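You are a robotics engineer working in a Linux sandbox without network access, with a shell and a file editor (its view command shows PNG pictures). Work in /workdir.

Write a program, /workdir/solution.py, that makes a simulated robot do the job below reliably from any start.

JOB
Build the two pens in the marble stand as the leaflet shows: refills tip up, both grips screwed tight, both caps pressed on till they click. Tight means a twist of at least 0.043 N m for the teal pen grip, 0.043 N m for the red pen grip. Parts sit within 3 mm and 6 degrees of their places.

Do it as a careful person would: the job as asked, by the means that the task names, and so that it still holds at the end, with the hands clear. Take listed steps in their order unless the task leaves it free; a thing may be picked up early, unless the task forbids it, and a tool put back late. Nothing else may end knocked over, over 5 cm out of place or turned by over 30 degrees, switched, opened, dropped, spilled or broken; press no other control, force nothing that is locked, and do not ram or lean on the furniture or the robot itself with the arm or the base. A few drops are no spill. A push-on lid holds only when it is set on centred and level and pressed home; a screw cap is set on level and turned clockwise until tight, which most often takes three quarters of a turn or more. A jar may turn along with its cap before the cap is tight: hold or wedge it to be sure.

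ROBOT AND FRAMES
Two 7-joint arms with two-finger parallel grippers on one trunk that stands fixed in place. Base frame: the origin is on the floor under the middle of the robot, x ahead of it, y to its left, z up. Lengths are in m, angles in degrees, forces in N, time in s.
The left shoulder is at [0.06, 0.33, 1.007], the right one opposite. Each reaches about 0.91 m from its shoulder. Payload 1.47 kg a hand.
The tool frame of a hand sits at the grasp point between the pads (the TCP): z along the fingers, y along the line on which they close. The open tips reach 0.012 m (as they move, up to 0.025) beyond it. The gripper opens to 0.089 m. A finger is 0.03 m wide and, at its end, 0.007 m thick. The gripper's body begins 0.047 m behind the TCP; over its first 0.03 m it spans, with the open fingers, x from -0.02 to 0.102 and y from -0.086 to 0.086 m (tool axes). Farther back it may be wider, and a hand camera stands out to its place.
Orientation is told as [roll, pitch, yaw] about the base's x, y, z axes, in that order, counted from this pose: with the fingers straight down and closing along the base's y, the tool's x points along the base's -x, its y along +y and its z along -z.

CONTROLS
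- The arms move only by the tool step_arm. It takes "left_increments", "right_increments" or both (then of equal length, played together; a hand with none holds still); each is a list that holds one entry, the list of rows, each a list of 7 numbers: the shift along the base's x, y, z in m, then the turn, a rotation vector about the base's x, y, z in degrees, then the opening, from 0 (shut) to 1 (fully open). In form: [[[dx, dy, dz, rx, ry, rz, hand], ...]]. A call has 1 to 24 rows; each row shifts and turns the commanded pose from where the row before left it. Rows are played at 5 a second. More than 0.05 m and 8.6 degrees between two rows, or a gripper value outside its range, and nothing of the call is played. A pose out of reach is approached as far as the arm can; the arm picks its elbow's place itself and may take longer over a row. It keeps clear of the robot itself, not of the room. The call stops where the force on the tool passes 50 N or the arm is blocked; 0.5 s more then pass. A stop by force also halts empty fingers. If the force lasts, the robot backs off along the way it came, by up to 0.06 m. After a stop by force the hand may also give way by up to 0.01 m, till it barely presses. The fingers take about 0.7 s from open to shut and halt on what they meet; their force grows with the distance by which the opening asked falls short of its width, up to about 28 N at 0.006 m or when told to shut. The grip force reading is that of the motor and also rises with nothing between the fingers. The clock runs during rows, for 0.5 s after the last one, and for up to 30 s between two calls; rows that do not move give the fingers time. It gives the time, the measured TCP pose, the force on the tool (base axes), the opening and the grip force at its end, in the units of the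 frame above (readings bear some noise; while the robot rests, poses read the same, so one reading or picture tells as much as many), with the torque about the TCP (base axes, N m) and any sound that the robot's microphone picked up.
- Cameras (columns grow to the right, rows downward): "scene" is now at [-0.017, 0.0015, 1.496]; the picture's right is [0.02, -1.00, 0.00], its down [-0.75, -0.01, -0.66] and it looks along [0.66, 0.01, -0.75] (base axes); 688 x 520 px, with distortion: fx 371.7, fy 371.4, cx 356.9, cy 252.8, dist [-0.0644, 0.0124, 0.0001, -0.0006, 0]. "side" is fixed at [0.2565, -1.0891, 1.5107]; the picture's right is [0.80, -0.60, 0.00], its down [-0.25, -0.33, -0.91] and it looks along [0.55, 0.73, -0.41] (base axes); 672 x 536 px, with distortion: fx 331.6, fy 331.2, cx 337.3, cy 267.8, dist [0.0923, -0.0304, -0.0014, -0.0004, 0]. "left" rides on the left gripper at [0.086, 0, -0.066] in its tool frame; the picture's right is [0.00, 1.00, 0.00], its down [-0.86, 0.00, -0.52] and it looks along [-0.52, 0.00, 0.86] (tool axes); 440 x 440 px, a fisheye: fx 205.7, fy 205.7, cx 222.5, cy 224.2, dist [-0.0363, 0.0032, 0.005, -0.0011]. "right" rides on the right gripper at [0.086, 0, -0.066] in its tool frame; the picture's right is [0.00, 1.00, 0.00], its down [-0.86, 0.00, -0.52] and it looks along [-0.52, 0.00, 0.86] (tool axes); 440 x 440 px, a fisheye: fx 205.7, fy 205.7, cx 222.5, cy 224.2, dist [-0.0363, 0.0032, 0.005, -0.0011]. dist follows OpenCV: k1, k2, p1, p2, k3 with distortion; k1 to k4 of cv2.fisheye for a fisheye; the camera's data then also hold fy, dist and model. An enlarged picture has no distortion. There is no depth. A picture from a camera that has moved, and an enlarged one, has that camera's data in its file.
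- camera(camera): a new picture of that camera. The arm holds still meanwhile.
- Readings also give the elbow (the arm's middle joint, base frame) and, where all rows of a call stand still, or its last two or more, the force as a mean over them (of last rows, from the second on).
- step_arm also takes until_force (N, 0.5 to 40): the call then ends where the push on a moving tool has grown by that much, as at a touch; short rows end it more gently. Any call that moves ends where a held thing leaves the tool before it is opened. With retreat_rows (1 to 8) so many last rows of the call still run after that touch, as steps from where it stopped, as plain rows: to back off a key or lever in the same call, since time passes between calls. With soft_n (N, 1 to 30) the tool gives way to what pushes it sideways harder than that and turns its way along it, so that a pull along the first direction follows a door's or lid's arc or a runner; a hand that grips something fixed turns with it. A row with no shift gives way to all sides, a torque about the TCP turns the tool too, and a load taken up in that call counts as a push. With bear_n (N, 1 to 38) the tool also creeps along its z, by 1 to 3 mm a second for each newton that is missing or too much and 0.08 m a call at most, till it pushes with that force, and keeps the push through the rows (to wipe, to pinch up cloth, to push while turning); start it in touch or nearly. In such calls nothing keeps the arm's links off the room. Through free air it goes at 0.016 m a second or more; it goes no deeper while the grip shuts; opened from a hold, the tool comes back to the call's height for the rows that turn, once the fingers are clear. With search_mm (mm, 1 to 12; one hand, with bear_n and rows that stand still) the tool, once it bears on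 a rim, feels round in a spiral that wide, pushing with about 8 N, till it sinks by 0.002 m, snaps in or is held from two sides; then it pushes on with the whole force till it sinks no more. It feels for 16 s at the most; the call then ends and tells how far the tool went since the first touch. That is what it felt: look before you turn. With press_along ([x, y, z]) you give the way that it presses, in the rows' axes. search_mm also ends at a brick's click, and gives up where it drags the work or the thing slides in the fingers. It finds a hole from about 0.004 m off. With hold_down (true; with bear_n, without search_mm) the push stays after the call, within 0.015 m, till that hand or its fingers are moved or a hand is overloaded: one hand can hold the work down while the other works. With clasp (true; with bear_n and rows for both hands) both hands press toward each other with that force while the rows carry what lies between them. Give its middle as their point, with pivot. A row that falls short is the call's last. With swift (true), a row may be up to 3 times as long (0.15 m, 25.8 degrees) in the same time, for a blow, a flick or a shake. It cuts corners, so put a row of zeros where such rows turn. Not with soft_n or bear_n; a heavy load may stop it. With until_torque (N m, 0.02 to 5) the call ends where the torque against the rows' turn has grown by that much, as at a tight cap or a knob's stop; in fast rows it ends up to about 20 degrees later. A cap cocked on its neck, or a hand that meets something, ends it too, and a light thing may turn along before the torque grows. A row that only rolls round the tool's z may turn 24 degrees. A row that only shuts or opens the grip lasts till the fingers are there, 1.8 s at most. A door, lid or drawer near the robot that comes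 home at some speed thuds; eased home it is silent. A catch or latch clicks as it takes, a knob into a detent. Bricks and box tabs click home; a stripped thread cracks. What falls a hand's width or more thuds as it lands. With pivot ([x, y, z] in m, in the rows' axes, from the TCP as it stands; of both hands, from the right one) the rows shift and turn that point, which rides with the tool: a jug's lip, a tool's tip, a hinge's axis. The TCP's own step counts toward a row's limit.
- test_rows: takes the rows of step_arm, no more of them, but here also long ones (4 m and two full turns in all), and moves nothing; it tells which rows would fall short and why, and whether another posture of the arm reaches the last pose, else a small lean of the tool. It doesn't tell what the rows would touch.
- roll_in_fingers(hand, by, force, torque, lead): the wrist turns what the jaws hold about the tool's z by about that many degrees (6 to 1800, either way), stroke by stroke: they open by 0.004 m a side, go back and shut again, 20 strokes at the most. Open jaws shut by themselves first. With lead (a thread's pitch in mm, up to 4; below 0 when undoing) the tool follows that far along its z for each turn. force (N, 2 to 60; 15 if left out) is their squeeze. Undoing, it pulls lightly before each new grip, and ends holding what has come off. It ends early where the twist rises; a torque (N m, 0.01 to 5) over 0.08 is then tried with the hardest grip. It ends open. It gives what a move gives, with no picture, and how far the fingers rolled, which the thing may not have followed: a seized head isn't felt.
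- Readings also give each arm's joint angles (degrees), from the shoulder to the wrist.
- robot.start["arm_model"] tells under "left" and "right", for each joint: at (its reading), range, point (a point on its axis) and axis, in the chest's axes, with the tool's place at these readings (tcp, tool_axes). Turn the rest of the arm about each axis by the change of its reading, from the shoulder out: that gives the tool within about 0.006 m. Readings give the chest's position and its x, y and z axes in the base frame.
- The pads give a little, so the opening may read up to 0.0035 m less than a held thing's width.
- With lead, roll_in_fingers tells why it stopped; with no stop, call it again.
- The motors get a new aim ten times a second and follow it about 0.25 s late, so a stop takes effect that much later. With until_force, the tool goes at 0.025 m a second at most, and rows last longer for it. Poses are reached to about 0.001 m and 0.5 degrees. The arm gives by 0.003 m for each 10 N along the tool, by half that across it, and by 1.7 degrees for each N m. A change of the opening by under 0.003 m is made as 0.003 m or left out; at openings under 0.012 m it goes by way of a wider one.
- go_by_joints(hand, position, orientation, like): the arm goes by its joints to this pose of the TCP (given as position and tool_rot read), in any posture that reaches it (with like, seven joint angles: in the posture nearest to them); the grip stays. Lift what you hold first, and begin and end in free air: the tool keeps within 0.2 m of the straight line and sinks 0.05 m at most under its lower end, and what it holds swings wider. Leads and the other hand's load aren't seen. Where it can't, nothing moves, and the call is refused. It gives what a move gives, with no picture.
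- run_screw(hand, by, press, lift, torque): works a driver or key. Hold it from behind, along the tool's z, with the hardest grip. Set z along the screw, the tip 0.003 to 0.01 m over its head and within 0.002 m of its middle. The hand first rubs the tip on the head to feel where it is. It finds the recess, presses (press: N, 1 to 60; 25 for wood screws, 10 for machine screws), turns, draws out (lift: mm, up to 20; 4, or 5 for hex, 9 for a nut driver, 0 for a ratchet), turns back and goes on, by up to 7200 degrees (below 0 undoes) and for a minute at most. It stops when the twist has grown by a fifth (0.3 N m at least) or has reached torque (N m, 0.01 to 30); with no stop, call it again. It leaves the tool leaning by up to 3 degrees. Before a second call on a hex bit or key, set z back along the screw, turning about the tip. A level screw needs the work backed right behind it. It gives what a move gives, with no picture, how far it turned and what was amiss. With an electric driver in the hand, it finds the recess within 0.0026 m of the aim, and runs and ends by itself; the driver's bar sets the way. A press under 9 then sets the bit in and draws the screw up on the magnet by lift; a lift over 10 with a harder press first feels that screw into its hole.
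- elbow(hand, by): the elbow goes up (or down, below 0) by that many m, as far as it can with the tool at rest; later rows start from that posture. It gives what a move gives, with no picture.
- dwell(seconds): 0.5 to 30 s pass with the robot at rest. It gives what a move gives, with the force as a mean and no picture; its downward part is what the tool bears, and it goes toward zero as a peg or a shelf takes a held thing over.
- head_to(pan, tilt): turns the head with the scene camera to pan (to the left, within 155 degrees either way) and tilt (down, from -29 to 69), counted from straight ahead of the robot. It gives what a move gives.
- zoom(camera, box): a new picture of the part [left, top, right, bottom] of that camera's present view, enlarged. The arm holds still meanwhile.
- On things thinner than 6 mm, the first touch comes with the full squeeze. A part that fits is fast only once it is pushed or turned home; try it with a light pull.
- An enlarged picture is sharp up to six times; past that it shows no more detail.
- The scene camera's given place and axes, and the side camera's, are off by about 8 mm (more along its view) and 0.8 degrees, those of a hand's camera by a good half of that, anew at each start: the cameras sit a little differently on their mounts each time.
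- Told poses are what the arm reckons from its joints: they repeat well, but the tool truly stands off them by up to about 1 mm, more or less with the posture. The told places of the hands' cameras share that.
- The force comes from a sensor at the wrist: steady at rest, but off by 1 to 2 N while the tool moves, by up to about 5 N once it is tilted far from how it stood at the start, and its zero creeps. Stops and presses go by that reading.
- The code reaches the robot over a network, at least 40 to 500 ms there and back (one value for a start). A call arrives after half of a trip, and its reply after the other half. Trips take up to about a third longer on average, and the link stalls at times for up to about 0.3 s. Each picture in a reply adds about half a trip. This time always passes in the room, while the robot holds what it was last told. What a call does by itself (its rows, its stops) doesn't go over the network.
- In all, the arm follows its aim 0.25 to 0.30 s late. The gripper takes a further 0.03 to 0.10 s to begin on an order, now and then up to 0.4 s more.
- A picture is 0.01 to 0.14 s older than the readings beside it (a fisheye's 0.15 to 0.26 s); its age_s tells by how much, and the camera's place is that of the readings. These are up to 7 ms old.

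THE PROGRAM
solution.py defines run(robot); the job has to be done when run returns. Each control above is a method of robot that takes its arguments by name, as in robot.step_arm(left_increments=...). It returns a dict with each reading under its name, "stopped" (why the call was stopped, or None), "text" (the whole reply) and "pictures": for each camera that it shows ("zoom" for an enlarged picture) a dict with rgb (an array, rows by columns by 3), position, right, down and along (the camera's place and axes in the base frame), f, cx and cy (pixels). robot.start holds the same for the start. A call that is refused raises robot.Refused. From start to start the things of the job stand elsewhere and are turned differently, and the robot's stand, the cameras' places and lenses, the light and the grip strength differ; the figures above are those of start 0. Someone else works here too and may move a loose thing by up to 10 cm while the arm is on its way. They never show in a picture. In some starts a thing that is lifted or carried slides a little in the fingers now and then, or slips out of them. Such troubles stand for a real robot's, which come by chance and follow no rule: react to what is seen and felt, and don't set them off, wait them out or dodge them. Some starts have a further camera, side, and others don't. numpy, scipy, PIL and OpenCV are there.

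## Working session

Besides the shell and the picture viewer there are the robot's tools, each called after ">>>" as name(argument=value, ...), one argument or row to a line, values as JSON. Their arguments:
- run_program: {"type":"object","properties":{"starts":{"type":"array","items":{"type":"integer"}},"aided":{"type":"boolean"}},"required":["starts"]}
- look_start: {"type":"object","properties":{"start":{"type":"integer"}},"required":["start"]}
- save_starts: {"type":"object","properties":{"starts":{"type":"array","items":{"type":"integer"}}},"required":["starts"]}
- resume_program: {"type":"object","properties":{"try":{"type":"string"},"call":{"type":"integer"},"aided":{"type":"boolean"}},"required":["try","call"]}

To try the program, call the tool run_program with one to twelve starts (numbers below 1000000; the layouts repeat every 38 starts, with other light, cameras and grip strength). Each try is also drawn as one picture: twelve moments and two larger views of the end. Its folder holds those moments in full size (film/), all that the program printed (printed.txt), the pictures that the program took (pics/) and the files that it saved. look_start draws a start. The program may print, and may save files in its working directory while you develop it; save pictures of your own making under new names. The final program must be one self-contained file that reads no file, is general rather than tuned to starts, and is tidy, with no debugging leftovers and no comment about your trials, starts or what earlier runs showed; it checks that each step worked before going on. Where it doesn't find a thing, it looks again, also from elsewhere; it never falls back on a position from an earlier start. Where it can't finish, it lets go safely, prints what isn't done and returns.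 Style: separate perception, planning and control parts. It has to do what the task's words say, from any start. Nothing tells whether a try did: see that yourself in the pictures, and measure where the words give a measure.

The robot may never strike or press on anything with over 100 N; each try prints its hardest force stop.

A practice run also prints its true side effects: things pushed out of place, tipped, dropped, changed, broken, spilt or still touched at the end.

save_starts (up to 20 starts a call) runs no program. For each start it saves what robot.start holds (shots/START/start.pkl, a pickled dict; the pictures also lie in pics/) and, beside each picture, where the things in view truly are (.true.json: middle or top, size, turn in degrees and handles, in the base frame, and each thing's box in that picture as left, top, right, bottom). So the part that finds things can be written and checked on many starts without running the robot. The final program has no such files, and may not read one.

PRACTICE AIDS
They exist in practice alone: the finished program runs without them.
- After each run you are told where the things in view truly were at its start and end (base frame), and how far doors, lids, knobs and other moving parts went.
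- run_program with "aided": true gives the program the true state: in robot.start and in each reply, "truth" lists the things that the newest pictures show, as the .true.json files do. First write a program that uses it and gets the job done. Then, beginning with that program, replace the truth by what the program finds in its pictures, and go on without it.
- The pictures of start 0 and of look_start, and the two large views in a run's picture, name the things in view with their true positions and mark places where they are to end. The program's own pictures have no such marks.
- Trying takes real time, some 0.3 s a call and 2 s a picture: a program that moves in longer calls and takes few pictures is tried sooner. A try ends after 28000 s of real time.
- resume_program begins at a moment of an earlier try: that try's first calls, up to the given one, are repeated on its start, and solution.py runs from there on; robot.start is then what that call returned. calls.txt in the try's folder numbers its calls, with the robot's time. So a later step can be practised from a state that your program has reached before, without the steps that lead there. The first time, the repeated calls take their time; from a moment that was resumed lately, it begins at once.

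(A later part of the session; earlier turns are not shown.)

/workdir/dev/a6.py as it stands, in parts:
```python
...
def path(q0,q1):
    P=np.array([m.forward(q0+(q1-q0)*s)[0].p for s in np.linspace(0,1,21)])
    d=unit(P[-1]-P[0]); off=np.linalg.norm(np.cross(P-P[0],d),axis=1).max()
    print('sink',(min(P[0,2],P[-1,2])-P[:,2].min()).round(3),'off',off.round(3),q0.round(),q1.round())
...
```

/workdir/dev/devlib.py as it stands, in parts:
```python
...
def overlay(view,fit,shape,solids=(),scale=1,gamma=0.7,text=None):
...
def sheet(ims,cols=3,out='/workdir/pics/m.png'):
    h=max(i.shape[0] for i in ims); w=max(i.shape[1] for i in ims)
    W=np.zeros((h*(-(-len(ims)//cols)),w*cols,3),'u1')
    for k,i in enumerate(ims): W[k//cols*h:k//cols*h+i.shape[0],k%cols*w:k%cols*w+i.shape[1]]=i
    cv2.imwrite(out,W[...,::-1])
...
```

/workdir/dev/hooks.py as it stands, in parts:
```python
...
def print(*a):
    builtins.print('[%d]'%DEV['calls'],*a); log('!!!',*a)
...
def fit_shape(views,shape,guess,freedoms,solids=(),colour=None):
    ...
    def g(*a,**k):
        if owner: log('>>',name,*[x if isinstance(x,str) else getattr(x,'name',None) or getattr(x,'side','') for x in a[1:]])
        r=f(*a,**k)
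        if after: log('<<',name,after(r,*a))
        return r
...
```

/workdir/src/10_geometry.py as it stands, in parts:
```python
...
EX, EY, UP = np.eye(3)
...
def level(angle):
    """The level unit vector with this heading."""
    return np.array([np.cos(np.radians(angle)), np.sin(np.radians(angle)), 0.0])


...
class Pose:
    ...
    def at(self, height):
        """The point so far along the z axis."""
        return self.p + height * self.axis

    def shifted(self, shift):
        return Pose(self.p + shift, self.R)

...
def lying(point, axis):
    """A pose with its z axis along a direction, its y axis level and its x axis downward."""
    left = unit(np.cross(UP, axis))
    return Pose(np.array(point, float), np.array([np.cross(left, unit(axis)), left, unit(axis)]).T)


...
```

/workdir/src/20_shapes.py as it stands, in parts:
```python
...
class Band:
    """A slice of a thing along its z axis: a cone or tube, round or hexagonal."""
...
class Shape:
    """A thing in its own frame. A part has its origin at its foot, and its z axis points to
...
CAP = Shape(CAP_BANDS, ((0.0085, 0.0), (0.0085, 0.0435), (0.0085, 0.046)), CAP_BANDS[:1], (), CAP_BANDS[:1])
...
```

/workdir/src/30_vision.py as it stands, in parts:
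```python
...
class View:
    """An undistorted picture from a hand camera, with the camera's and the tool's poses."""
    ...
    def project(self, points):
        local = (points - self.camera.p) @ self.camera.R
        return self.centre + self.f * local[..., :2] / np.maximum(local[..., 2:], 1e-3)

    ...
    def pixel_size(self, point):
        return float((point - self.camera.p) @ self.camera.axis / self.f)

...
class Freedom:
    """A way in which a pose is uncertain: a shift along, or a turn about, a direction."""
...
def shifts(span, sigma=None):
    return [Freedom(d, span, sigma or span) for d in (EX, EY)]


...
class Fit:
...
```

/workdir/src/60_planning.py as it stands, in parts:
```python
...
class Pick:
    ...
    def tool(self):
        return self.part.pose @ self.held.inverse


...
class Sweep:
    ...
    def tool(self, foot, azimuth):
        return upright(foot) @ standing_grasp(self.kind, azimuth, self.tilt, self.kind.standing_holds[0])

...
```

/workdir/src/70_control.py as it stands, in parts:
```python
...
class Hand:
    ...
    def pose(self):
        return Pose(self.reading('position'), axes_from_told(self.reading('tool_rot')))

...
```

```bash
cd /workdir && cat >> dev/devlib.py <<'EOF'
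def load_run(d):
    d=d if d.startswith('/') else '/workdir/runs/'+d
    o=pickle.load(open(d+'/dev.pkl','rb')); V={}
    pics=sorted(glob.glob(d+'/pics/*_zoom.png'),key=lambda f:int(os.path.basename(f).split('_')[0]))
    tags=sorted(o['views']); pics=pics[len(pics)-len(tags):]
    class Lazy(dict):
        def __missing__(s,k):
            e=o['views'][k]; p=pics[tags.index(k)]
            v=View(np.array(Image.open(p).convert('RGB')),e['f'],e['c'],Pose(e['cp'],e['cR']),Pose(e['tp'],e['tR']),e['op'])
            v.tag=k; v.side=e['side']; v.truth=e['truth']; v.file=p; s[k]=v; return v
    L=Lazy(); L.tags=tags
    return L,o['fits']
def fit_of(f): return Fit(Pose(*f['pose']),f['q'],[])
def solids_of(f): return [(globals()[n],Pose(*p)) for n,p in f['solids']]
def frees_of(f): return [Freedom(*x) for x in f['free']]
EOF
grep -n 'CAP ' runs/025_start40/log.txt | head -40 | cut -c1-200; grep -h 'pen cap' runs/022*/printed.txt | head -5 | cut -c1-300
```

```text
81:[42 85]   fit53 CAP q0.63 [596.6, 61.6, 748.8] d [-3.8, 1.7, 0.0] ax [11.4, -56.1, 0.0] yaw 0.0 [41]
82:[42 85]   fit54 CAP q0.67 [596.4, 62.5, 753.7] d [-0.2, 1.0, 4.9] ax [11.5, -56.1, -1.6] yaw 101.5 [41, 42]
83:[42 85]   fit55 CAP q0.76 [605.3, 19.0, 748.8] d [-1.3, 2.2, 0.0] ax [-11.3, 56.2, 0.0] yaw 0.0 [41]
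84:[42 85]   fit56 CAP q0.64 [605.6, 19.1, 746.9] d [0.3, 0.1, -1.9] ax [-11.7, 55.5, 8.2] yaw 101.7 [41, 42]
85:[42 85]   fit57 CAP q0.34 [603.0, 34.7, 740.3] d [0.2, -6.5, 0.0] ax [0.0, 0.0, 57.3] yaw 0.0 [41]
86:[42 85]   fit58 CAP q0.24 [602.9, 33.7, 736.8] d [-0.1, -0.9, -3.5] ax [0.0, 0.0, 57.3] yaw 0.0 [41, 42]
87:[44 85]   fit59 CAP q0.66 [467.2, 56.4, 748.8] d [-2.9, 0.5, 0.0] ax [24.5, -51.8, 0.0] yaw 0.0 [43]
88:[44 85]   fit60 CAP q0.65 [468.5, 57.6, 754.0] d [1.3, 1.2, 5.2] ax [24.2, -51.9, -1.1] yaw 115.2 [43, 44]
89:[44 85]   fit61 CAP q0.66 [485.8, 17.2, 748.8] d [-1.0, 1.4, 0.0] ax [-24.6, 51.8, 0.0] yaw 0.0 [43]
90:[44 85]   fit62 CAP q0.60 [486.7, 17.7, 749.8] d [0.9, 0.6, 1.0] ax [-24.4, 51.8, 1.6] yaw 115.4 [43, 44]
91:[44 85]   fit63 CAP q0.09 [475.4, 33.0, 740.3] d [-6.4, -5.7, 0.0] ax [0.0, 0.0, 57.3] yaw 0.0 [43]
92:[44 85]   fit64 CAP q0.24 [479.1, 34.6, 751.3] d [3.7, 1.6, 11.0] ax [0.0, 0.0, 57.3] yaw 0.0 [43, 44]
615:[445 889]   fit134 CAP q0.54 [596.1, 63.3, 753.8] d [-0.3, 0.7, 0.1] ax [10.6, -56.3, -1.6] yaw 100.6 [445]
618:[447 892]   fit135 CAP q0.55 [597.5, 60.1, 753.8] d [1.4, -3.2, -0.0] ax [10.6, -56.3, -1.6] yaw 100.5 [447]
629:[456 913]   fit136 CAP q0.48 [690.5, 16.8, 887.6] d [1.5, -0.9, 0.0] ax [1.4, -1.0, 57.3] yaw -30.6 [456]
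630:[456 913]   fit137 CAP q0.75 [694.7, 14.7, 881.4] d [5.7, -3.0, -6.2] ax [3.4, -2.0, 57.2] yaw -30.6 [456]
645:[468 938]   fit139 CAP q0.68 [689.3, 17.8, 889.0] d [0.3, -0.1, -0.0] ax [-0.3, 0.2, 57.3] yaw -30.2 [468]
646:[468 938]   fit140 CAP q0.75 [689.7, 17.6, 888.4] d [0.7, -0.3, -0.6] ax [0.6, -0.4, 57.3] yaw -30.2 [468]
663:[482 967]   fit142 CAP q0.70 [688.9, 17.9, 886.9] d [0.4, -0.2, 0.0] ax [0.1, 0.1, 57.3] yaw -30.5 [482]
664:[482 967]   fit143 CAP q0.70 [688.9, 18.0, 887.0] d [0.3, -0.2, 0.1] ax [0.1, 0.2, 57.3] yaw -30.5 [482]
702:[498 1005]   fit170 CAP q0.62 [467.1, 56.4, 748.8] d [-2.1, 0.2, 0.0] ax [24.3, -51.9, 0.0] yaw 0.0 [497]
703:[498 1005]   fit171 CAP q0.62 [468.1, 57.5, 753.3] d [1.0, 1.0, 4.5] ax [24.6, -51.7, -1.3] yaw 115.8 [497, 498]
704:[498 1005]   fit172 CAP q0.64 [485.6, 17.2, 748.8] d [-1.1, 0.7, 0.0] ax [-24.5, 51.8, 0.0] yaw 0.0 [497]
705:[498 1005]   fit173 CAP q0.47 [485.6, 17.3, 748.6] d [0.0, 0.1, -0.2] ax [-23.2, 52.3, 2.8] yaw 114.4 [497, 498]
706:[498 1005]   fit174 CAP q0.09 [475.6, 33.4, 740.3] d [-5.8, -5.9, 0.0] ax [0.0, 0.0, 57.3] yaw 0.0 [497]
707:[498 1005]   fit175 CAP q0.24 [479.1, 35.1, 747.6] d [3.5, 1.7, 7.2] ax [0.0, 0.0, 57.3] yaw 0.0 [497, 498]
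715:[501 1024]   fit176 CAP q0.73 [688.9, 18.0, 886.6] d [0.5, -0.2, 0.0] ax [-0.4, 0.3, 57.3] yaw -30.2 [501]
716:[501 1024]   fit177 CAP q0.74 [688.6, 18.2, 887.0] d [0.1, -0.1, 0.4] ax [-0.7, 0.5, 57.3] yaw -30.2 [501]
730:[512 1049]   fit179 CAP q0.71 [688.1, 18.9, 886.8] d [0.1, -0.0, 0.0] ax [0.2, 0.1, 57.3] yaw -30.5 [512]
731:[512 1049]   fit180 CAP q0.70 [688.0, 19.0, 886.9] d [-0.0, 0.0, 0.1] ax [0.3, 0.1, 57.3] yaw -30.5 [512]
748:[526 1093]   fit182 CAP q0.71 [689.0, 18.5, 887.3] d [0.1, 0.0, 0.0] ax [-0.0, 0.2, 57.3] yaw -30.2 [526]
749:[526 1093]   fit183 CAP q0.71 [689.0, 18.5, 887.3] d [0.1, 0.0, 0.1] ax [-0.1, 0.3, 57.3] yaw -30.2 [526]
792:[547 1135]   fit210 CAP q0.64 [467.1, 56.3, 748.8] d [-2.3, 0.4, 0.0] ax [24.4, -51.8, 0.0] yaw 0.0 [546]
793:[547 1135]   fit211 CAP q0.61 [468.3, 57.4, 753.6] d [1.2, 1.1, 4.8] ax [24.4, -51.8, -1.3] yaw 115.6 [546, 547]
794:[547 1135]   fit212 CAP q0.62 [485.6, 17.1, 748.8] d [-1.2, 1.2, 0.0] ax [-24.5, 51.8, 0.0] yaw 0.0 [546]
795:[547 1135]   fit213 CAP q0.48 [485.7, 17.2, 748.8] d [0.1, 0.2, 0.0] ax [-23.0, 52.4, 2.5] yaw 114.2 [546, 547]
796:[547 1135]   fit214 CAP q0.10 [475.6, 32.2, 740.3] d [-5.9, -6.6, 0.0] ax [0.0, 0.0, 57.3] yaw 0.0 [546]
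797:[547 1135]   fit215 CAP q0.23 [480.1, 33.3, 753.7] d [4.4, 1.0, 13.4] ax [0.0, 0.0, 57.3] yaw 0.0 [546, 547]
805:[550 1155]   fit216 CAP q0.74 [689.1, 18.8, 887.8] d [0.1, -0.0, 0.0] ax [-0.0, -0.4, 57.3] yaw -30.1 [550]
806:[550 1155]   fit217 CAP q0.73 [689.1, 18.8, 887.8] d [0.1, -0.0, 0.0] ax [-0.0, -0.3, 57.3] yaw -30.1 [550]
    TRUE teal pen cap [0.621, 0.079, 0.872] 168.0 0
    TRUE teal pen cap [0.622, 0.079, 0.871] 168.0 0
    TRUE teal pen cap [0.623, 0.079, 0.871] 168.0 1
    TRUE teal pen cap [0.623, 0.079, 0.871] 168.0 1
    TRUE teal pen cap [0.623, 0.079, 0.87] 167.0 1
```

```bash
cd /workdir && cat > dev/a13.py <<'EOF'
exec(open('/workdir/dev/devlib.py').read())
V,F=load_run('025_start40')
ims=[]
for t in (41,42,43,44,445,447):
    v=V[t]; ims.append((255*(v.rgb/255)**0.7).astype('u1'))
sheet(ims,3)
EOF
python3 dev/a13.py
```

```text
(no output)
```

View /workdir/pics/m.png

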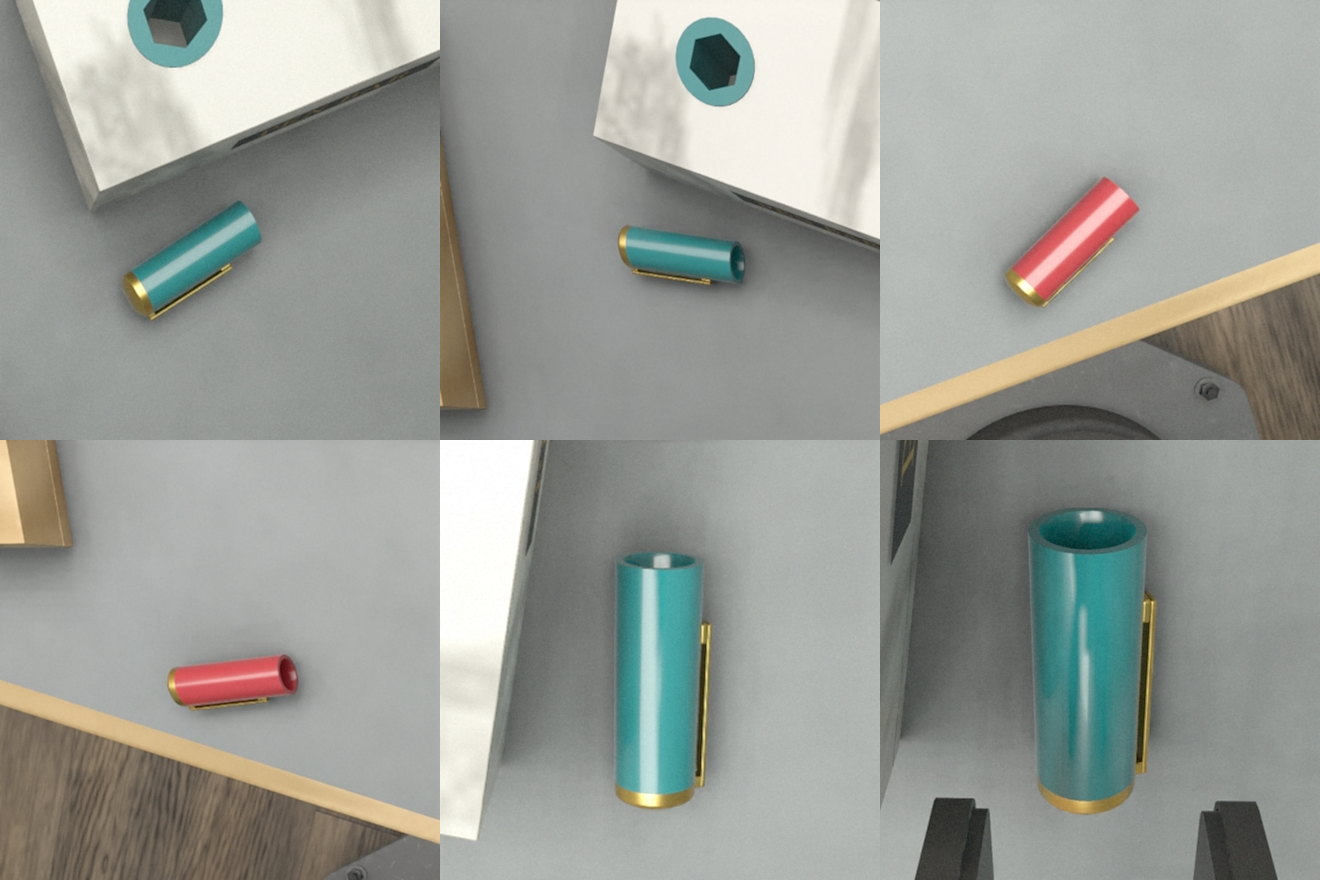

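```bash
cd /workdir && cat > dev/a13.py <<'EOF'
exec(open('/workdir/dev/devlib.py').read())
V,F=load_run('025_start40')
ims=[]
ax=level(-169-90); g=lying(np.array([.600,.043,.7488])-.024*ax,ax)
for t in (41,42,445,447):
    v=V[t]; f=fit_shape([v],CAP,g,shifts(.003)+[Freedom(UP,3,3,g.at(.024))])
    print(t,f.quality,f.pose.at(.024))
    c=v.project(g.at(.024)); s=.036/v.pixel_size(g.p); 
    im=overlay(v,f,CAP,scale=4); x0,y0=((c-s)*4).astype(int); x1,y1=((c+s)*4).astype(int)
    ims.append(cv2.resize(im[max(y0,0):y1,max(x0,0):x1],(700,700),interpolation=cv2.INTER_AREA))
sheet(ims,2)
EOF
python3 dev/a13.py
```

```text
41 0.7101449275362319 [0.60037732 0.04247294 0.7488    ]
42 0.7874396135265701 [0.60150106 0.04311121 0.7488    ]
445 0.690566037735849 [0.60019427 0.04296481 0.7488    ]
447 0.9277566539923955 [0.60142289 0.04255296 0.7488    ]
```

View /workdir/pics/m.png

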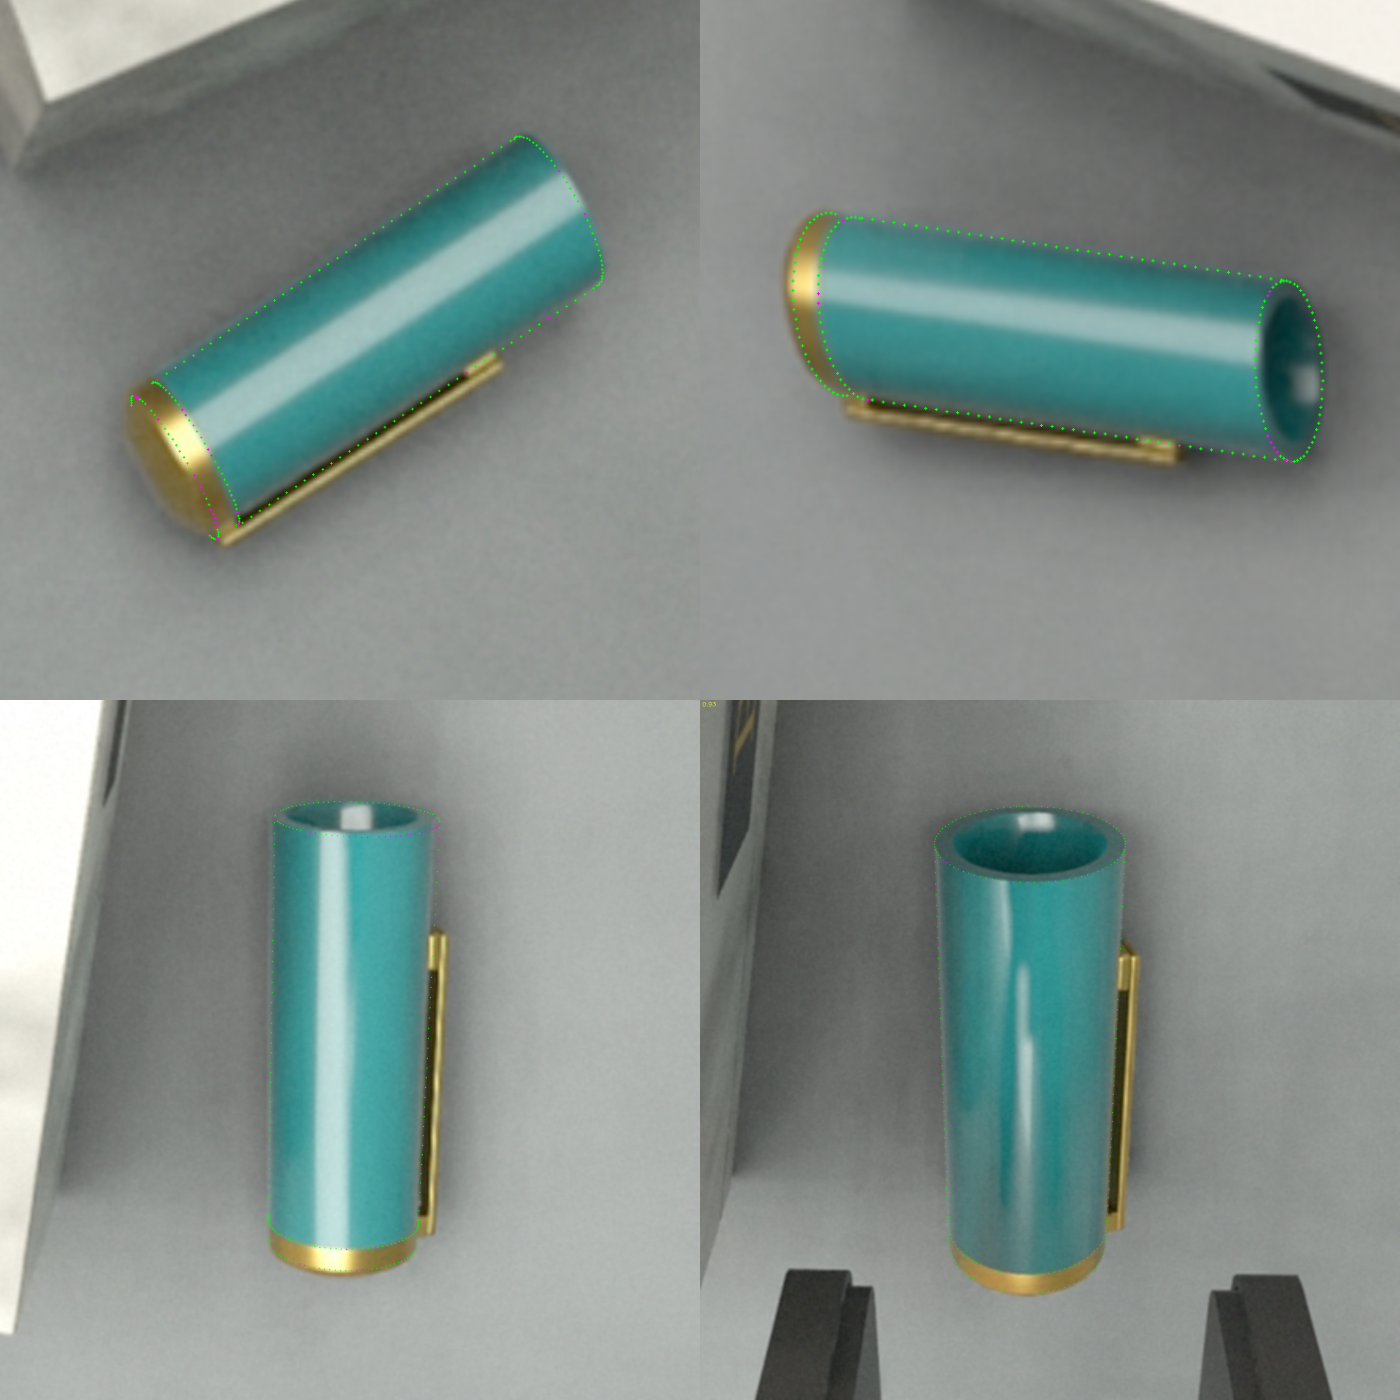

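```bash
cd /workdir && cat > dev/a14.py <<'EOF'
exec(open('/workdir/dev/devlib.py').read())
V,F=load_run('025_start40')
print([t for t in V[445].truth if 'cap' in t['name']])
ax=level(-169-90); g=lying(np.array([.600,.043,.7485])-.024*ax,ax)
vs=[V[t] for t in (41,42,445,447)]
print([v.side for v in vs])
for v in vs:
    if v.side=='left': v.camera=v.camera.shifted(np.array([-.0002,0,.0012])); v.tool=v.tool.shifted(np.array([-.0002,0,.0012]))
for r in (.0079,.0080,.0081,.0082,.0083,.0084,.0085):
  for L,L2 in ((.0435,.046),(.044,.0465),(.044,.047),(.0445,.047),(.045,.0475)):
    B=(Band(0,L,r,r),Band(L,L2,r,r),Band(L2,.048,r,.005))
    S=Shape(B,((r,0),(r,L),(r,L2)),B[:1],(),B[:1])
    f=fit_shape(vs,S,g,shifts(.002)+[Freedom(UP,0,3,g.at(.024)),Freedom(UP,.001,.002)])
    print(r,L,L2,round(f.quality,3),(f.pose.at(.024)*1000).round(1))
EOF
python3 dev/a14.py; sed -n '/^\[104 /,/^\[126 /p' runs/025_start40/log.txt | cut -c1-250
```

```text
[{'name': 'teal pen cap', 'centre': [0.6, 0.043, 0.748], 'size': [0.017, 0.019, 0.048], 'yaw': -169.0, 'tilt': 90, 'foot_top_z': [0.737, 0.759]}, {'name': 'red pen cap', 'centre': [0.475, 0.039, 0.748], 'size': [0.017, 0.019, 0.048], 'yaw': -155.0, 'tilt': 90, 'foot_top_z': [0.737, 0.759]}]
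['left', 'right', 'left', 'left']
0.0079 0.0435 0.046 0.492 [600.6  42.7 750.4]
0.0079 0.044 0.0465 0.574 [601.2  42.6 750.4]
0.0079 0.044 0.047 0.561 [601.2  42.3 750.4]
0.0079 0.0445 0.047 0.582 [600.8  42.1 750.2]
0.0079 0.045 0.0475 0.513 [600.7  41.9 750.1]
0.008 0.0435 0.046 0.54 [601.   42.6 750.6]
0.008 0.044 0.0465 0.527 [600.9  42.4 750.5]
0.008 0.044 0.047 0.544 [600.9  42.3 750.3]
0.008 0.0445 0.047 0.544 [600.9  42.1 750.2]
0.008 0.045 0.0475 0.547 [600.8  41.9 749.9]
0.0081 0.0435 0.046 0.583 [601.   42.5 750.6]
0.0081 0.044 0.0465 0.623 [601.   42.4 750.3]
0.0081 0.044 0.047 0.632 [601.   42.3 750.2]
0.0081 0.0445 0.047 0.589 [601.   42.2 750.1]
0.0081 0.045 0.0475 0.492 [601.   42.  749.7]
0.0082 0.0435 0.046 0.575 [601.   42.5 750.4]
0.0082 0.044 0.0465 0.613 [601.   42.4 750.2]
0.0082 0.044 0.047 0.605 [601.   42.4 750.1]
0.0082 0.0445 0.047 0.575 [601.   42.2 749.9]
0.0082 0.045 0.0475 0.555 [601.1  41.9 749.6]
0.0083 0.0435 0.046 0.564 [601.   42.5 750.2]
0.0083 0.044 0.0465 0.597 [601.   42.5 750. ]
0.0083 0.044 0.047 0.586 [601.   42.4 749.9]
0.0083 0.0445 0.047 0.548 [601.   42.3 749.8]
0.0083 0.045 0.0475 0.486 [600.9  42.8 748.4]
0.0084 0.0435 0.046 0.573 [601.   42.6 749.9]
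0.0084 0.044 0.0465 0.609 [600.9  42.5 750. ]
0.0084 0.044 0.047 0.603 [600.8  42.4 750.1]
0.0084 0.0445 0.047 0.572 [600.8  42.3 750.2]
0.0084 0.045 0.0475 0.595 [601.   42.  749.2]
0.0085 0.0435 0.046 0.575 [601.2  42.7 749.8]
0.0085 0.044 0.0465 0.637 [601.1  42.7 749.6]
0.0085 0.044 0.047 0.588 [601.1  42.7 749.3]
0.0085 0.0445 0.047 0.513 [600.9  42.8 749. ]
0.0085 0.045 0.0475 0.518 [600.8  43.6 747.1]
[104 212]   fit78 BARREL q0.70 [657.7, -40.3, 788.7] d [-0.7, 0.2, 0.0] ax [0.1, 0.1, 57.3] yaw -58.8 [103, 104]
[104 212]   fit79 BARREL q0.92 [657.5, -40.1, 787.7] d [-0.9, 0.5, -1.0] ax [0.5, 0.2, 57.3] yaw -60.6 [103, 104]
[104 212] << find_in_hand ([658.0, -39.9, 835.7], 'guess', [658.1, -40.4, 836.7], [('red pen barrel', [658.0, -40.0, 836.0], -151.0, 0)])
[104 212]   fit80 SOCKET q1.00 [670.1, -60.4, 780.3] d [0.5, -0.2, -0.1] ax [0.0, 0.0, 57.3] yaw -0.3 [103]
[105 216]    . l 5  [670.1, -61.3, 879.4] F [-0.4, -0.7, 0.2] T [0.12, -0.05, 0.03] op 0.0167 q [15, 50, 26, 67, -16, 54, -22] 
[106 218]    . l 2  [669.8, -62.2, 878.1] F [-0.4, -0.4, 0.3] T [0.08, -0.05, 0.02] op 0.0167 q [16, 50, 26, 67, -16, 54, -22] 
[107 219]    . l 2  [669.8, -62.2, 878.2] F [-0.6, -0.5, 0.3] T [0.09, -0.08, 0.03] op 0.0167 q [16, 50, 26, 67, -16, 54, -22] 
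[108 220]    . l 2  [670.9, -62.2, 878.8] F [-0.3, -0.7, 0.1] T [0.12, -0.03, 0.02] op 0.0167 q [16, 50, 26, 66, -16, 54, -22] 
[109 222]    . l 2  [671.0, -62.2, 878.9] F [0.0, -0.6, 0.0] T [0.11, 0.01, 0.02] op 0.0167 q [16, 50, 26, 66, -16, 54, -22] 
[110 223]    . l 2  [670.0, -62.2, 878.8] F [-0.1, -0.7, 0.2] T [0.11, 0.01, 0.02] op 0.0167 q [15, 50, 26, 67, -16, 54, -22] 
[111 225]    . l 2  [670.0, -62.2, 878.7] F [-0.1, -0.7, 0.5] T [0.13, 0.01, 0.02] op 0.0167 q [15, 50, 26, 67, -16, 54, -22] 
[112 227]    . l 19 {'until_force': 3} [669.7, -61.4, 871.1] F [0.2, -0.3, 0.3] T [0.14, 0.07, 0.0] op 0.0167 q [15, 50, 26, 67, -16, 53, -22] {'stopped': 'stopped in row 6 (left hand): the force on the tool changed by as much as was asked; the comma
[112 227] >> insert red
[113 231]    . l 15  [658.1, -42.0, 883.4] F [-0.3, -0.5, 0.2] T [0.08, -0.03, 0.02] op 0.0167 q [13, 44, 26, 75, -14, 51, -23] 
[115 231]   fit81 BARREL q0.93 [658.3, -40.6, 788.3] d [0.1, 0.2, 0.0] ax [-0.3, -0.0, 57.3] yaw -60.4 [114, 115]
[115 231]   fit82 BARREL q0.93 [658.3, -40.6, 788.4] d [0.1, 0.2, 0.0] ax [-0.3, -0.0, 57.3] yaw -60.4 [114, 115]
[115 231] << find_in_hand ([658.0, -40.6, 836.3], 'guess', [658.0, -40.7, 836.3], [('red pen barrel', [658.0, -41.0, 837.0], -150.0, 1)])
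[115 231]   fit83 SOCKET q1.00 [670.0, -60.3, 780.3] d [0.4, -0.1, -0.0] ax [0.0, 0.0, 57.3] yaw -0.3 [114]
[116 235]    . l 5  [670.0, -60.9, 878.4] F [-0.1, -0.5, 0.2] T [0.09, 0.0, 0.01] op 0.0167 q [16, 49, 24, 67, -15, 54, -22] 
[117 237]    . l 2  [669.9, -62.2, 878.6] F [-0.2, -0.6, 0.2] T [0.11, -0.01, 0.01] op 0.0167 q [16, 49, 24, 67, -15, 54, -22] 
[118 238]    . l 2  [669.9, -62.2, 878.6] F [-0.4, -0.7, 0.1] T [0.12, -0.05, 0.02] op 0.0167 q [16, 49, 24, 67, -15, 54, -22] 
[119 240]    . l 2  [670.9, -62.3, 878.4] F [-0.2, -0.7, 0.2] T [0.12, -0.03, 0.03] op 0.0167 q [16, 50, 24, 66, -15, 54, -22] 
[120 241]    . l 2  [669.9, -62.1, 879.5] F [-0.2, -0.7, 0.0] T [0.12, -0.04, 0.02] op 0.0167 q [16, 49, 24, 67, -15, 54, -22] 
[121 242]    . l 2  [669.7, -62.2, 878.0] F [-0.1, -0.6, 0.2] T [0.1, 0.0, 0.02] op 0.0167 q [16, 49, 24, 67, -15, 54, -22] 
[122 244]    . l 2  [670.7, -62.4, 878.9] F [0.0, -0.7, 0.2] T [0.12, 0.01, 0.02] op 0.0167 q [16, 50, 24, 66, -15, 54, -22] 
[123 246]    . l 19 {'until_force': 3} [670.7, -61.7, 872.0] F [0.1, -0.7, 0.3] T [0.17, 0.12, 0.01] op 0.0167 q [16, 50, 24, 67, -15, 53, -22] {'stopped': 'stopped in row 6 (left hand): the force on the tool changed by as much as was asked; the comm
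[124 250]    . l 3 {'bear_n': 8, 'search_mm': 3.0, 'press_along': [0, 0, -1]} [671.1, -62.2, 842.7] F [-0.1, -0.8, 1.3] T [0.13, 0.01, 0.01] op 0.0167 q [17, 53, 24, 67, -15, 51, -22] {'stopped': 'stopped in row 3 (left hand): it sank and bears again
[125 252]    . l 1 {'until_force': 3} [671.1, -62.2, 842.7] F [-0.5, -0.3, 2.7] T [0.13, 0.02, 0.01] op 0.0167 q [17, 53, 24, 67, -15, 52, -22] 
[126 253]    . l 2  [671.1, -62.0, 841.6] F [-0.1, -0.8, 0.6] T [0.14, 0.01, 0.01] op 0.0312 q [17, 53, 24, 67, -15, 51, -22] 
```

```bash
cd /workdir && sed -n '/^\[441 874\] >> fit cap/,/^\[486 /p' runs/025_start40/log.txt | grep '   \. ' | cut -c1-200 | sed 's/T \[[^]]*\]//'
```

```text
[442 881]    . r 22  [361.1, -460.0, 1120.2] F [-0.2, 0.2, 0.3]  op 0.0239 q [-43, -40, 13, 128, 10, 79, -10] 
[443 887]    . l 24  [597.5, 59.1, 1038.0] F [0.8, -0.3, 0.5]  op 0.0281 q [4, 32, 36, 67, -19, 88, -42] 
[444 889]    . l 5  [597.0, 59.3, 926.6] F [1.2, 0.0, -0.1]  op 0.0281 q [1, 33, 35, 84, -20, 70, -40] 
[446 892]    . l 7  [597.3, 59.8, 799.2] F [1.3, -0.6, 0.2]  op 0.0281 q [3, 42, 30, 92, -26, 55, -37] 
[448 894]    . l 2  [598.3, 57.6, 799.6] F [1.6, -0.2, 0.2]  op 0.0281 q [3, 42, 30, 91, -26, 55, -37] 
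[449 896]    . l 6 {'until_force': 3} [597.7, 57.3, 775.5] F [1.3, 0.1, 0.4]  op 0.0281 q [4, 44, 29, 92, -27, 52, -36] 
[450 898]    . l 2  [597.7, 57.4, 775.7] F [1.3, 0.0, 0.2]  op 0.0281 q [4, 44, 29, 92, -27, 52, -36] 
[451 900]    . l 5 {'until_force': 3} [599.0, 57.0, 771.3] F [1.1, -0.4, 0.4]  op 0.0281 q [4, 45, 29, 92, -27, 52, -36] 
[452 902]    . l 2  [599.1, 57.0, 771.6] F [1.0, -0.2, 0.7]  op 0.0167 q [4, 45, 29, 92, -27, 52, -36] 
[453 904]    . l 7  [598.5, 57.8, 796.7] F [1.3, -0.2, 0.3]  op 0.0167 q [2, 43, 32, 91, -27, 55, -36] 
[454 910]    . l 24  [673.8, 27.2, 957.8] F [-1.0, 0.1, 1.5]  op 0.0167 q [54, 35, -37, 120, -17, -41, 30] 
[455 913]    . l 11  [674.2, 27.0, 890.4] F [-1.2, 0.6, 2.1]  op 0.0167 q [48, 63, -33, 108, 1, -76, 28] 
[457 916]    . l 5  [648.8, 42.8, 889.7] F [-1.0, 0.6, 2.1]  op 0.0167 q [48, 64, -32, 112, 4, -84, 27] 
[458 918]    . l 2  [648.8, 42.8, 889.8] F [-1.1, 0.5, 2.2]  op 0.0167 q [48, 64, -32, 112, 4, -84, 27] 
[459 919]    . l 2  [648.8, 42.8, 889.8] F [-1.0, 0.7, 2.2]  op 0.0167 q [48, 64, -32, 112, 4, -84, 27] 
[460 920]    . l 2  [648.8, 42.8, 889.8] F [-1.1, 0.6, 2.2]  op 0.0167 q [48, 64, -32, 112, 4, -84, 27] 
[461 922]    . l 2  [648.9, 44.0, 889.7] F [-0.9, 0.7, 2.1]  op 0.0167 q [48, 64, -32, 112, 4, -84, 27] 
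[462 923]    . l 2  [647.9, 42.8, 889.6] F [-1.2, 0.9, 2.3]  op 0.0167 q [48, 64, -32, 112, 4, -84, 27] 
[463 924]    . l 2  [648.8, 42.9, 889.6] F [-1.3, 0.7, 2.3]  op 0.0167 q [48, 64, -32, 112, 4, -84, 27] 
[464 926]    . l 16 {'until_force': 3} [649.2, 42.8, 887.5] F [-1.3, 0.8, 3.5]  op 0.0167 q [48, 64, -31, 111, 4, -84, 27] {'stopped': 'stopped in row 5 (left hand): the force on t
[465 932]    . l 24  [667.8, 29.8, 969.0] F [-0.7, 0.2, 0.6]  op 0.0167 q [30, 22, -13, 112, -55, -12, 53] 
[466 936]    . l 14  [668.2, 30.1, 896.7] F [-1.2, 0.7, 1.9]  op 0.0167 q [55, 70, -42, 107, 8, -79, 37] 
[467 938]    . l 2  [668.1, 30.3, 896.2] F [-0.8, 0.8, 1.9]  op 0.0167 q [56, 70, -43, 107, 9, -79, 38] 
[469 941]    . l 5  [645.8, 44.7, 887.2] F [-1.4, 0.2, 2.3]  op 0.0167 q [57, 70, -42, 112, 10, -84, 38] 
[470 942]    . l 2  [647.0, 44.3, 889.7] F [-1.9, 0.4, 2.1]  op 0.0167 q [57, 70, -42, 112, 10, -84, 38] 
[471 944]    . l 2  [645.9, 44.3, 889.5] F [-1.4, 0.3, 1.9]  op 0.0167 q [57, 70, -42, 112, 10, -84, 38] 
[472 945]    . l 2  [645.5, 44.6, 890.7] F [-1.4, 0.4, 2.2]  op 0.0167 q [57, 70, -42, 112, 9, -84, 38] 
[473 947]    . l 2  [647.3, 44.4, 889.5] F [-1.5, 0.7, 2.2]  op 0.0167 q [56, 70, -42, 112, 9, -84, 38] 
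[474 948]    . l 2  [646.0, 44.2, 890.7] F [-1.3, 0.5, 1.9]  op 0.0167 q [57, 70, -42, 112, 9, -84, 38] 
[475 949]    . l 2  [646.0, 44.2, 889.5] F [-1.2, 0.8, 2.1]  op 0.0167 q [57, 70, -42, 112, 10, -84, 38] 
[476 951]    . l 2  [646.2, 45.2, 889.6] F [-1.2, 0.8, 2.0]  op 0.0167 q [56, 70, -42, 112, 9, -84, 38] 
[477 953]    . l 16 {'until_force': 3} [646.3, 45.1, 886.2] F [-1.4, 0.9, 3.7]  op 0.0167 q [56, 71, -42, 111, 10, -84, 38] {'stopped': 'stopped in row 5 (left hand): the force on 
[478 954]    . l 3 {'bear_n': 8, 'search_mm': 3.0, 'press_along': [0, 0, -1]} [647.9, 45.5, 886.5] F [-1.4, 0.8, 2.0]  op 0.0167 q [56, 71, -42, 111, 10, -84, 37] {'stopped': 'stop
[479 956]    . l 15 {'until_force': 3} [648.6, 45.6, 885.8] F [-1.1, 0.8, 4.3]  op 0.0167 q [55, 71, -41, 110, 10, -85, 37] {'stopped': 'stopped in row 5 (left hand): the force on
[480 963]    . l 24  [666.7, 31.1, 978.6] F [-0.2, -0.2, 0.3]  op 0.0167 q [9, 19, 15, 113, -33, 2, 27] {'stops so far': 1}
[481 967]    . l 15  [667.0, 31.0, 894.5] F [-1.5, 0.7, 2.1]  op 0.0167 q [47, 65, -31, 106, 4, -81, 27] {'stops so far': 1}
[483 970]    . l 5  [646.0, 44.4, 889.7] F [-1.1, 0.9, 2.3]  op 0.0167 q [48, 64, -32, 112, 4, -85, 28] {'stops so far': 1}
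[484 972]    . l 16 {'until_force': 3} [646.5, 44.5, 886.3] F [-1.2, 1.0, 3.6]  op 0.0167 q [48, 65, -31, 111, 5, -85, 28] {'stopped': 'stopped in row 5 (left hand): the force on 
[485 990]    . l 3 {'bear_n': 8, 'search_mm': 3.0, 'press_along': [0, 0, -1]} [646.7, 45.1, 885.5] F [-1.4, 1.4, 10.0]  op 0.0167 q [46, 65, -29, 110, 3, -86, 26] {'the left tool 
[486 991]    . l 14 {'until_force': 3} [646.7, 46.1, 885.8] F [-1.1, 1.1, 4.0]  op 0.0167 q [46, 64, -29, 111, 4, -86, 25] {'stopped': 'stopped in row 4 (left hand): the force on 
```

```bash
cd /workdir && sed -n '/^\[377 747\] >> screw/,/^\[441 /p' runs/025_start40/log.txt | grep '   \. ' | cut -c1-190 | sed 's/F \[[^]]*\]//'
```

```text
[378 754]    . r 22  [670.1, -61.9, 914.4]  T [-0.1, -0.11, 0.01] op 0.0239 q [-3, 54, 52, 60, -40, 82, -103] 
[379 755]    . r 2  [670.1, -59.9, 915.8]  T [-0.08, -0.12, 0.0] op 0.0239 q [-3, 54, 52, 61, -40, 81, -103] 
[381 757]    . r 2  [670.0, -59.9, 915.7]  T [-0.06, -0.09, 0.01] op 0.0239 q [-3, 54, 52, 61, -40, 81, -103] 
[382 760]    . r 10 {'until_force': 4} [669.9, -59.9, 875.8]  T [-0.04, -0.13, 0.01] op 0.0239 q [-4, 55, 50, 65, -41, 76, -102] 
[383 762]    . r 2  [670.0, -59.9, 876.3]  T [-0.03, -0.13, 0.01] op 0.0239 q [-4, 55, 50, 65, -41, 76, -102] 
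[384 764]    . r 2  [669.9, -59.9, 876.2]  T [-0.07, -0.11, 0.01] op 0.0122 q [-4, 55, 50, 65, -41, 76, -102] 
[385 765]    . r 1  [669.9, -59.9, 876.2]  T [-0.04, -0.09, 0.0] op 0.0122 q [-4, 55, 50, 65, -41, 76, -102] 
[386 768]    . r 12  [670.3, -59.8, 875.6]  T [-0.08, -0.12, 0.01] op 0.0122 q [16, 46, 13, 66, -10, 69, 125] 
[387 770]    . r 2  [670.3, -59.5, 875.6]  T [-0.09, -0.08, 0.0] op 0.0239 q [16, 46, 13, 66, -10, 69, 124] 
[388 773]    . r 12  [669.9, -59.9, 875.8]  T [-0.05, -0.12, 0.0] op 0.0239 q [-5, 56, 52, 65, -42, 76, -101] 
[389 775]    . r 2  [669.9, -59.9, 875.7]  T [-0.02, -0.06, 0.0] op 0.0239 q [-5, 56, 52, 65, -42, 77, -101] 
[390 776]    . r 2  [669.8, -60.1, 876.7]  T [-0.08, -0.09, 0.0] op 0.0118 q [-5, 56, 52, 65, -42, 77, -101] 
[391 777]    . r 1  [669.8, -60.2, 876.4]  T [-0.09, -0.05, 0.01] op 0.0118 q [-5, 56, 52, 65, -42, 77, -101] 
[392 781]    . r 12  [670.2, -60.0, 875.8]  T [-0.13, -0.13, 0.02] op 0.0118 q [16, 46, 12, 66, -9, 69, 125] 
[393 782]    . r 2  [670.3, -59.8, 875.7]  T [-0.05, -0.07, 0.02] op 0.0239 q [16, 46, 12, 66, -10, 69, 124] 
[394 786]    . r 12  [670.3, -59.9, 875.9]  T [-0.08, -0.08, 0.0] op 0.0239 q [-5, 56, 53, 65, -43, 77, -101] 
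[395 787]    . r 2  [669.9, -59.7, 876.8]  T [-0.06, -0.1, 0.01] op 0.0239 q [-5, 56, 53, 65, -43, 77, -101] 
[396 788]    . r 2  [669.9, -59.7, 876.7]  T [-0.03, -0.08, 0.01] op 0.0239 q [-5, 56, 53, 65, -43, 77, -101] 
[397 790]    . r 2  [669.9, -59.7, 876.7]  T [-0.05, -0.11, 0.0] op 0.0239 q [-5, 56, 53, 65, -43, 77, -101] 
[398 791]    . r 2  [669.9, -60.9, 875.6]  T [-0.09, -0.09, 0.01] op 0.0239 q [-5, 56, 53, 65, -43, 77, -101] 
[399 793]    . r 2  [670.4, -59.5, 875.8]  T [-0.08, -0.1, 0.01] op 0.0239 q [-5, 56, 53, 65, -43, 77, -101] 
[400 794]    . r 2  [670.5, -60.6, 876.3]  T [-0.09, -0.11, 0.01] op 0.0239 q [-5, 56, 53, 65, -43, 77, -101] 
[401 796]    . r 2  [669.4, -60.7, 876.2]  T [-0.09, -0.09, 0.01] op 0.0239 q [-5, 56, 53, 66, -43, 77, -101] 
[402 797]    . r 2  [669.8, -59.5, 876.4]  T [-0.07, -0.03, 0.01] op 0.0122 q [-5, 56, 53, 65, -43, 77, -101] 
[403 798]    . r 1  [669.8, -59.5, 876.3]  T [-0.09, -0.07, 0.01] op 0.0122 q [-5, 56, 53, 65, -43, 77, -101] 
[404 802]    . r 12  [670.6, -59.7, 875.9]  T [-0.19, -0.12, 0.01] op 0.0122 q [16, 46, 13, 66, -10, 69, 125] 
[405 804]    . r 2  [670.6, -59.6, 875.9]  T [-0.08, -0.13, 0.0] op 0.0239 q [16, 46, 13, 66, -10, 69, 125] 
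[406 807]    . r 12  [670.2, -60.6, 875.2]  T [-0.03, -0.18, 0.01] op 0.0239 q [-4, 56, 51, 66, -41, 76, -102] 
[407 808]    . r 2  [669.9, -59.1, 876.8]  T [-0.07, -0.08, 0.01] op 0.0239 q [-4, 56, 51, 65, -41, 76, -102] 
[408 810]    . r 2  [670.0, -60.2, 876.6]  T [-0.05, -0.08, 0.0] op 0.0239 q [-4, 56, 51, 65, -41, 76, -102] 
[409 811]    . r 2  [670.0, -60.2, 876.6]  T [-0.08, -0.13, -0.01] op 0.0122 q [-4, 56, 51, 65, -41, 76, -102] 
[410 813]    . r 1  [670.1, -60.2, 876.5]  T [-0.08, -0.06, 0.0] op 0.0122 q [-4, 56, 51, 65, -41, 76, -102] 
[411 816]    . r 10 {'until_torque': 0.07} [670.1, -60.1, 876.4]  T [-0.07, -0.1, 0.02] op 0.0118 q [-3, 54, 48, 65, -39, 76, -73] 
[412 819]    . r 11  [670.8, -59.5, 875.7]  T [-0.14, -0.02, 0.01] op 0.0118 q [16, 46, 13, 66, -10, 69, 125] 
[413 820]    . r 2  [671.3, -58.7, 875.1]  T [-0.07, -0.09, 0.0] op 0.0239 q [16, 46, 13, 65, -10, 70, 125] 
[414 824]    . r 12  [670.4, -59.8, 875.1]  T [-0.05, -0.12, 0.0] op 0.0239 q [-5, 56, 53, 65, -43, 77, -101] 
[415 825]    . r 2  [670.5, -59.9, 876.9]  T [-0.08, -0.11, 0.0] op 0.0239 q [-5, 56, 53, 65, -43, 77, -101] 
[416 827]    . r 2  [670.5, -60.0, 876.8]  T [-0.09, -0.08, 0.0] op 0.0239 q [-5, 56, 53, 65, -43, 77, -101] 
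[417 828]    . r 2  [669.6, -60.1, 875.7]  T [-0.06, -0.08, 0.0] op 0.0239 q [-5, 56, 53, 66, -43, 76, -101] 
[418 830]    . r 2  [669.6, -60.1, 875.7]  T [-0.05, -0.09, 0.01] op 0.0118 q [-5, 56, 53, 66, -43, 76, -101] 
[419 831]    . r 1  [669.6, -60.0, 875.7]  T [-0.09, -0.05, 0.0] op 0.0118 q [-5, 56, 53, 66, -43, 76, -101] 
[420 834]    . r 10 {'until_torque': 0.07} [669.8, -59.8, 875.5]  T [-0.05, -0.08, 0.0] op 0.0118 q [-3, 54, 48, 65, -38, 75, -73] 
[421 837]    . r 11  [670.4, -60.2, 874.7]  T [-0.04, -0.08, 0.12] op 0.0122 q [16, 46, 13, 66, -10, 69, 124] 
[422 839]    . r 2  [671.2, -60.1, 874.7]  T [-0.1, -0.06, 0.0] op 0.0239 q [16, 46, 13, 66, -10, 69, 125] 
[423 842]    . r 12  [670.4, -59.7, 875.3]  T [-0.1, -0.08, -0.01] op 0.0239 q [-5, 56, 53, 65, -44, 77, -101] 
[424 844]    . r 2  [670.2, -60.3, 876.5]  T [-0.07, -0.05, -0.01] op 0.0239 q [-5, 56, 53, 65, -43, 77, -101] 
[425 845]    . r 2  [670.2, -60.3, 876.3]  T [-0.07, -0.1, 0.0] op 0.0122 q [-5, 56, 53, 65, -43, 77, -101] 
[426 846]    . r 1  [670.2, -60.2, 876.3]  T [-0.09, -0.07, 0.0] op 0.0122 q [-5, 56, 53, 65, -43, 77, -101] 
[427 849]    . r 10 {'until_torque': 0.07} [669.9, -60.0, 876.1]  T [-0.1, -0.08, 0.0] op 0.011 q [-4, 56, 51, 65, -41, 77, -89] {'stopped': 'stopped in row 6 (right hand):
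[428 851]    . r 6  [669.8, -60.2, 876.1]  T [-0.04, -0.09, 0.04] op 0.0122 q [-2, 54, 46, 65, -36, 75, -60] 
[429 853]    . r 2  [669.8, -60.3, 876.1]  T [-0.08, -0.09, -0.01] op 0.0239 q [-2, 54, 46, 65, -37, 75, -61] 
[430 854]    . r 3  [670.3, -60.0, 876.3]  T [-0.12, -0.06, 0.0] op 0.0239 q [-4, 56, 52, 64, -43, 77, -101] 
[431 856]    . r 2  [669.9, -60.0, 877.2]  T [-0.05, -0.09, -0.01] op 0.0239 q [-4, 56, 52, 64, -42, 77, -101] 
[432 857]    . r 2  [669.9, -60.0, 877.1]  T [-0.08, -0.07, -0.01] op 0.0239 q [-4, 56, 52, 64, -43, 77, -101] 
[433 859]    . r 2  [670.2, -59.9, 876.4]  T [-0.03, -0.08, -0.01] op 0.0122 q [-4, 56, 52, 64, -43, 77, -101] 
[434 860]    . r 1  [670.2, -59.8, 876.3]  T [-0.02, -0.08, 0.0] op 0.0122 q [-4, 56, 52, 64, -43, 77, -101] 
[435 862]    . r 10 {'until_torque': 0.07} [669.9, -60.3, 876.1]  T [-0.07, -0.07, 0.0] op 0.0118 q [-4, 55, 50, 65, -41, 76, -89] {'stopped': 'stopped in row 6 (right hand
[436 865]    . r 6  [670.1, -60.7, 876.3]  T [-0.04, -0.06, 0.04] op 0.0122 q [-1, 53, 45, 65, -36, 75, -61] 
[437 866]    . r 2  [670.1, -60.5, 876.3]  T [-0.06, -0.04, 0.0] op 0.0118 q [-2, 54, 46, 65, -37, 75, -66] 
[438 868]    . r 2  [670.1, -60.5, 876.3]  T [-0.05, -0.06, -0.01] op 0.0239 q [-2, 54, 46, 65, -37, 75, -66] 
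[439 872]    . r 18  [492.7, -81.7, 932.0]  T [-0.07, -0.09, -0.07] op 0.0239 q [-24, -11, 56, 142, 27, 15, -20] 
[440 874]    . r 2  [493.9, -80.5, 931.3]  T [-0.06, -0.07, -0.06] op 0.0239 q [-24, -10, 56, 142, 26, 15, -20] 
```

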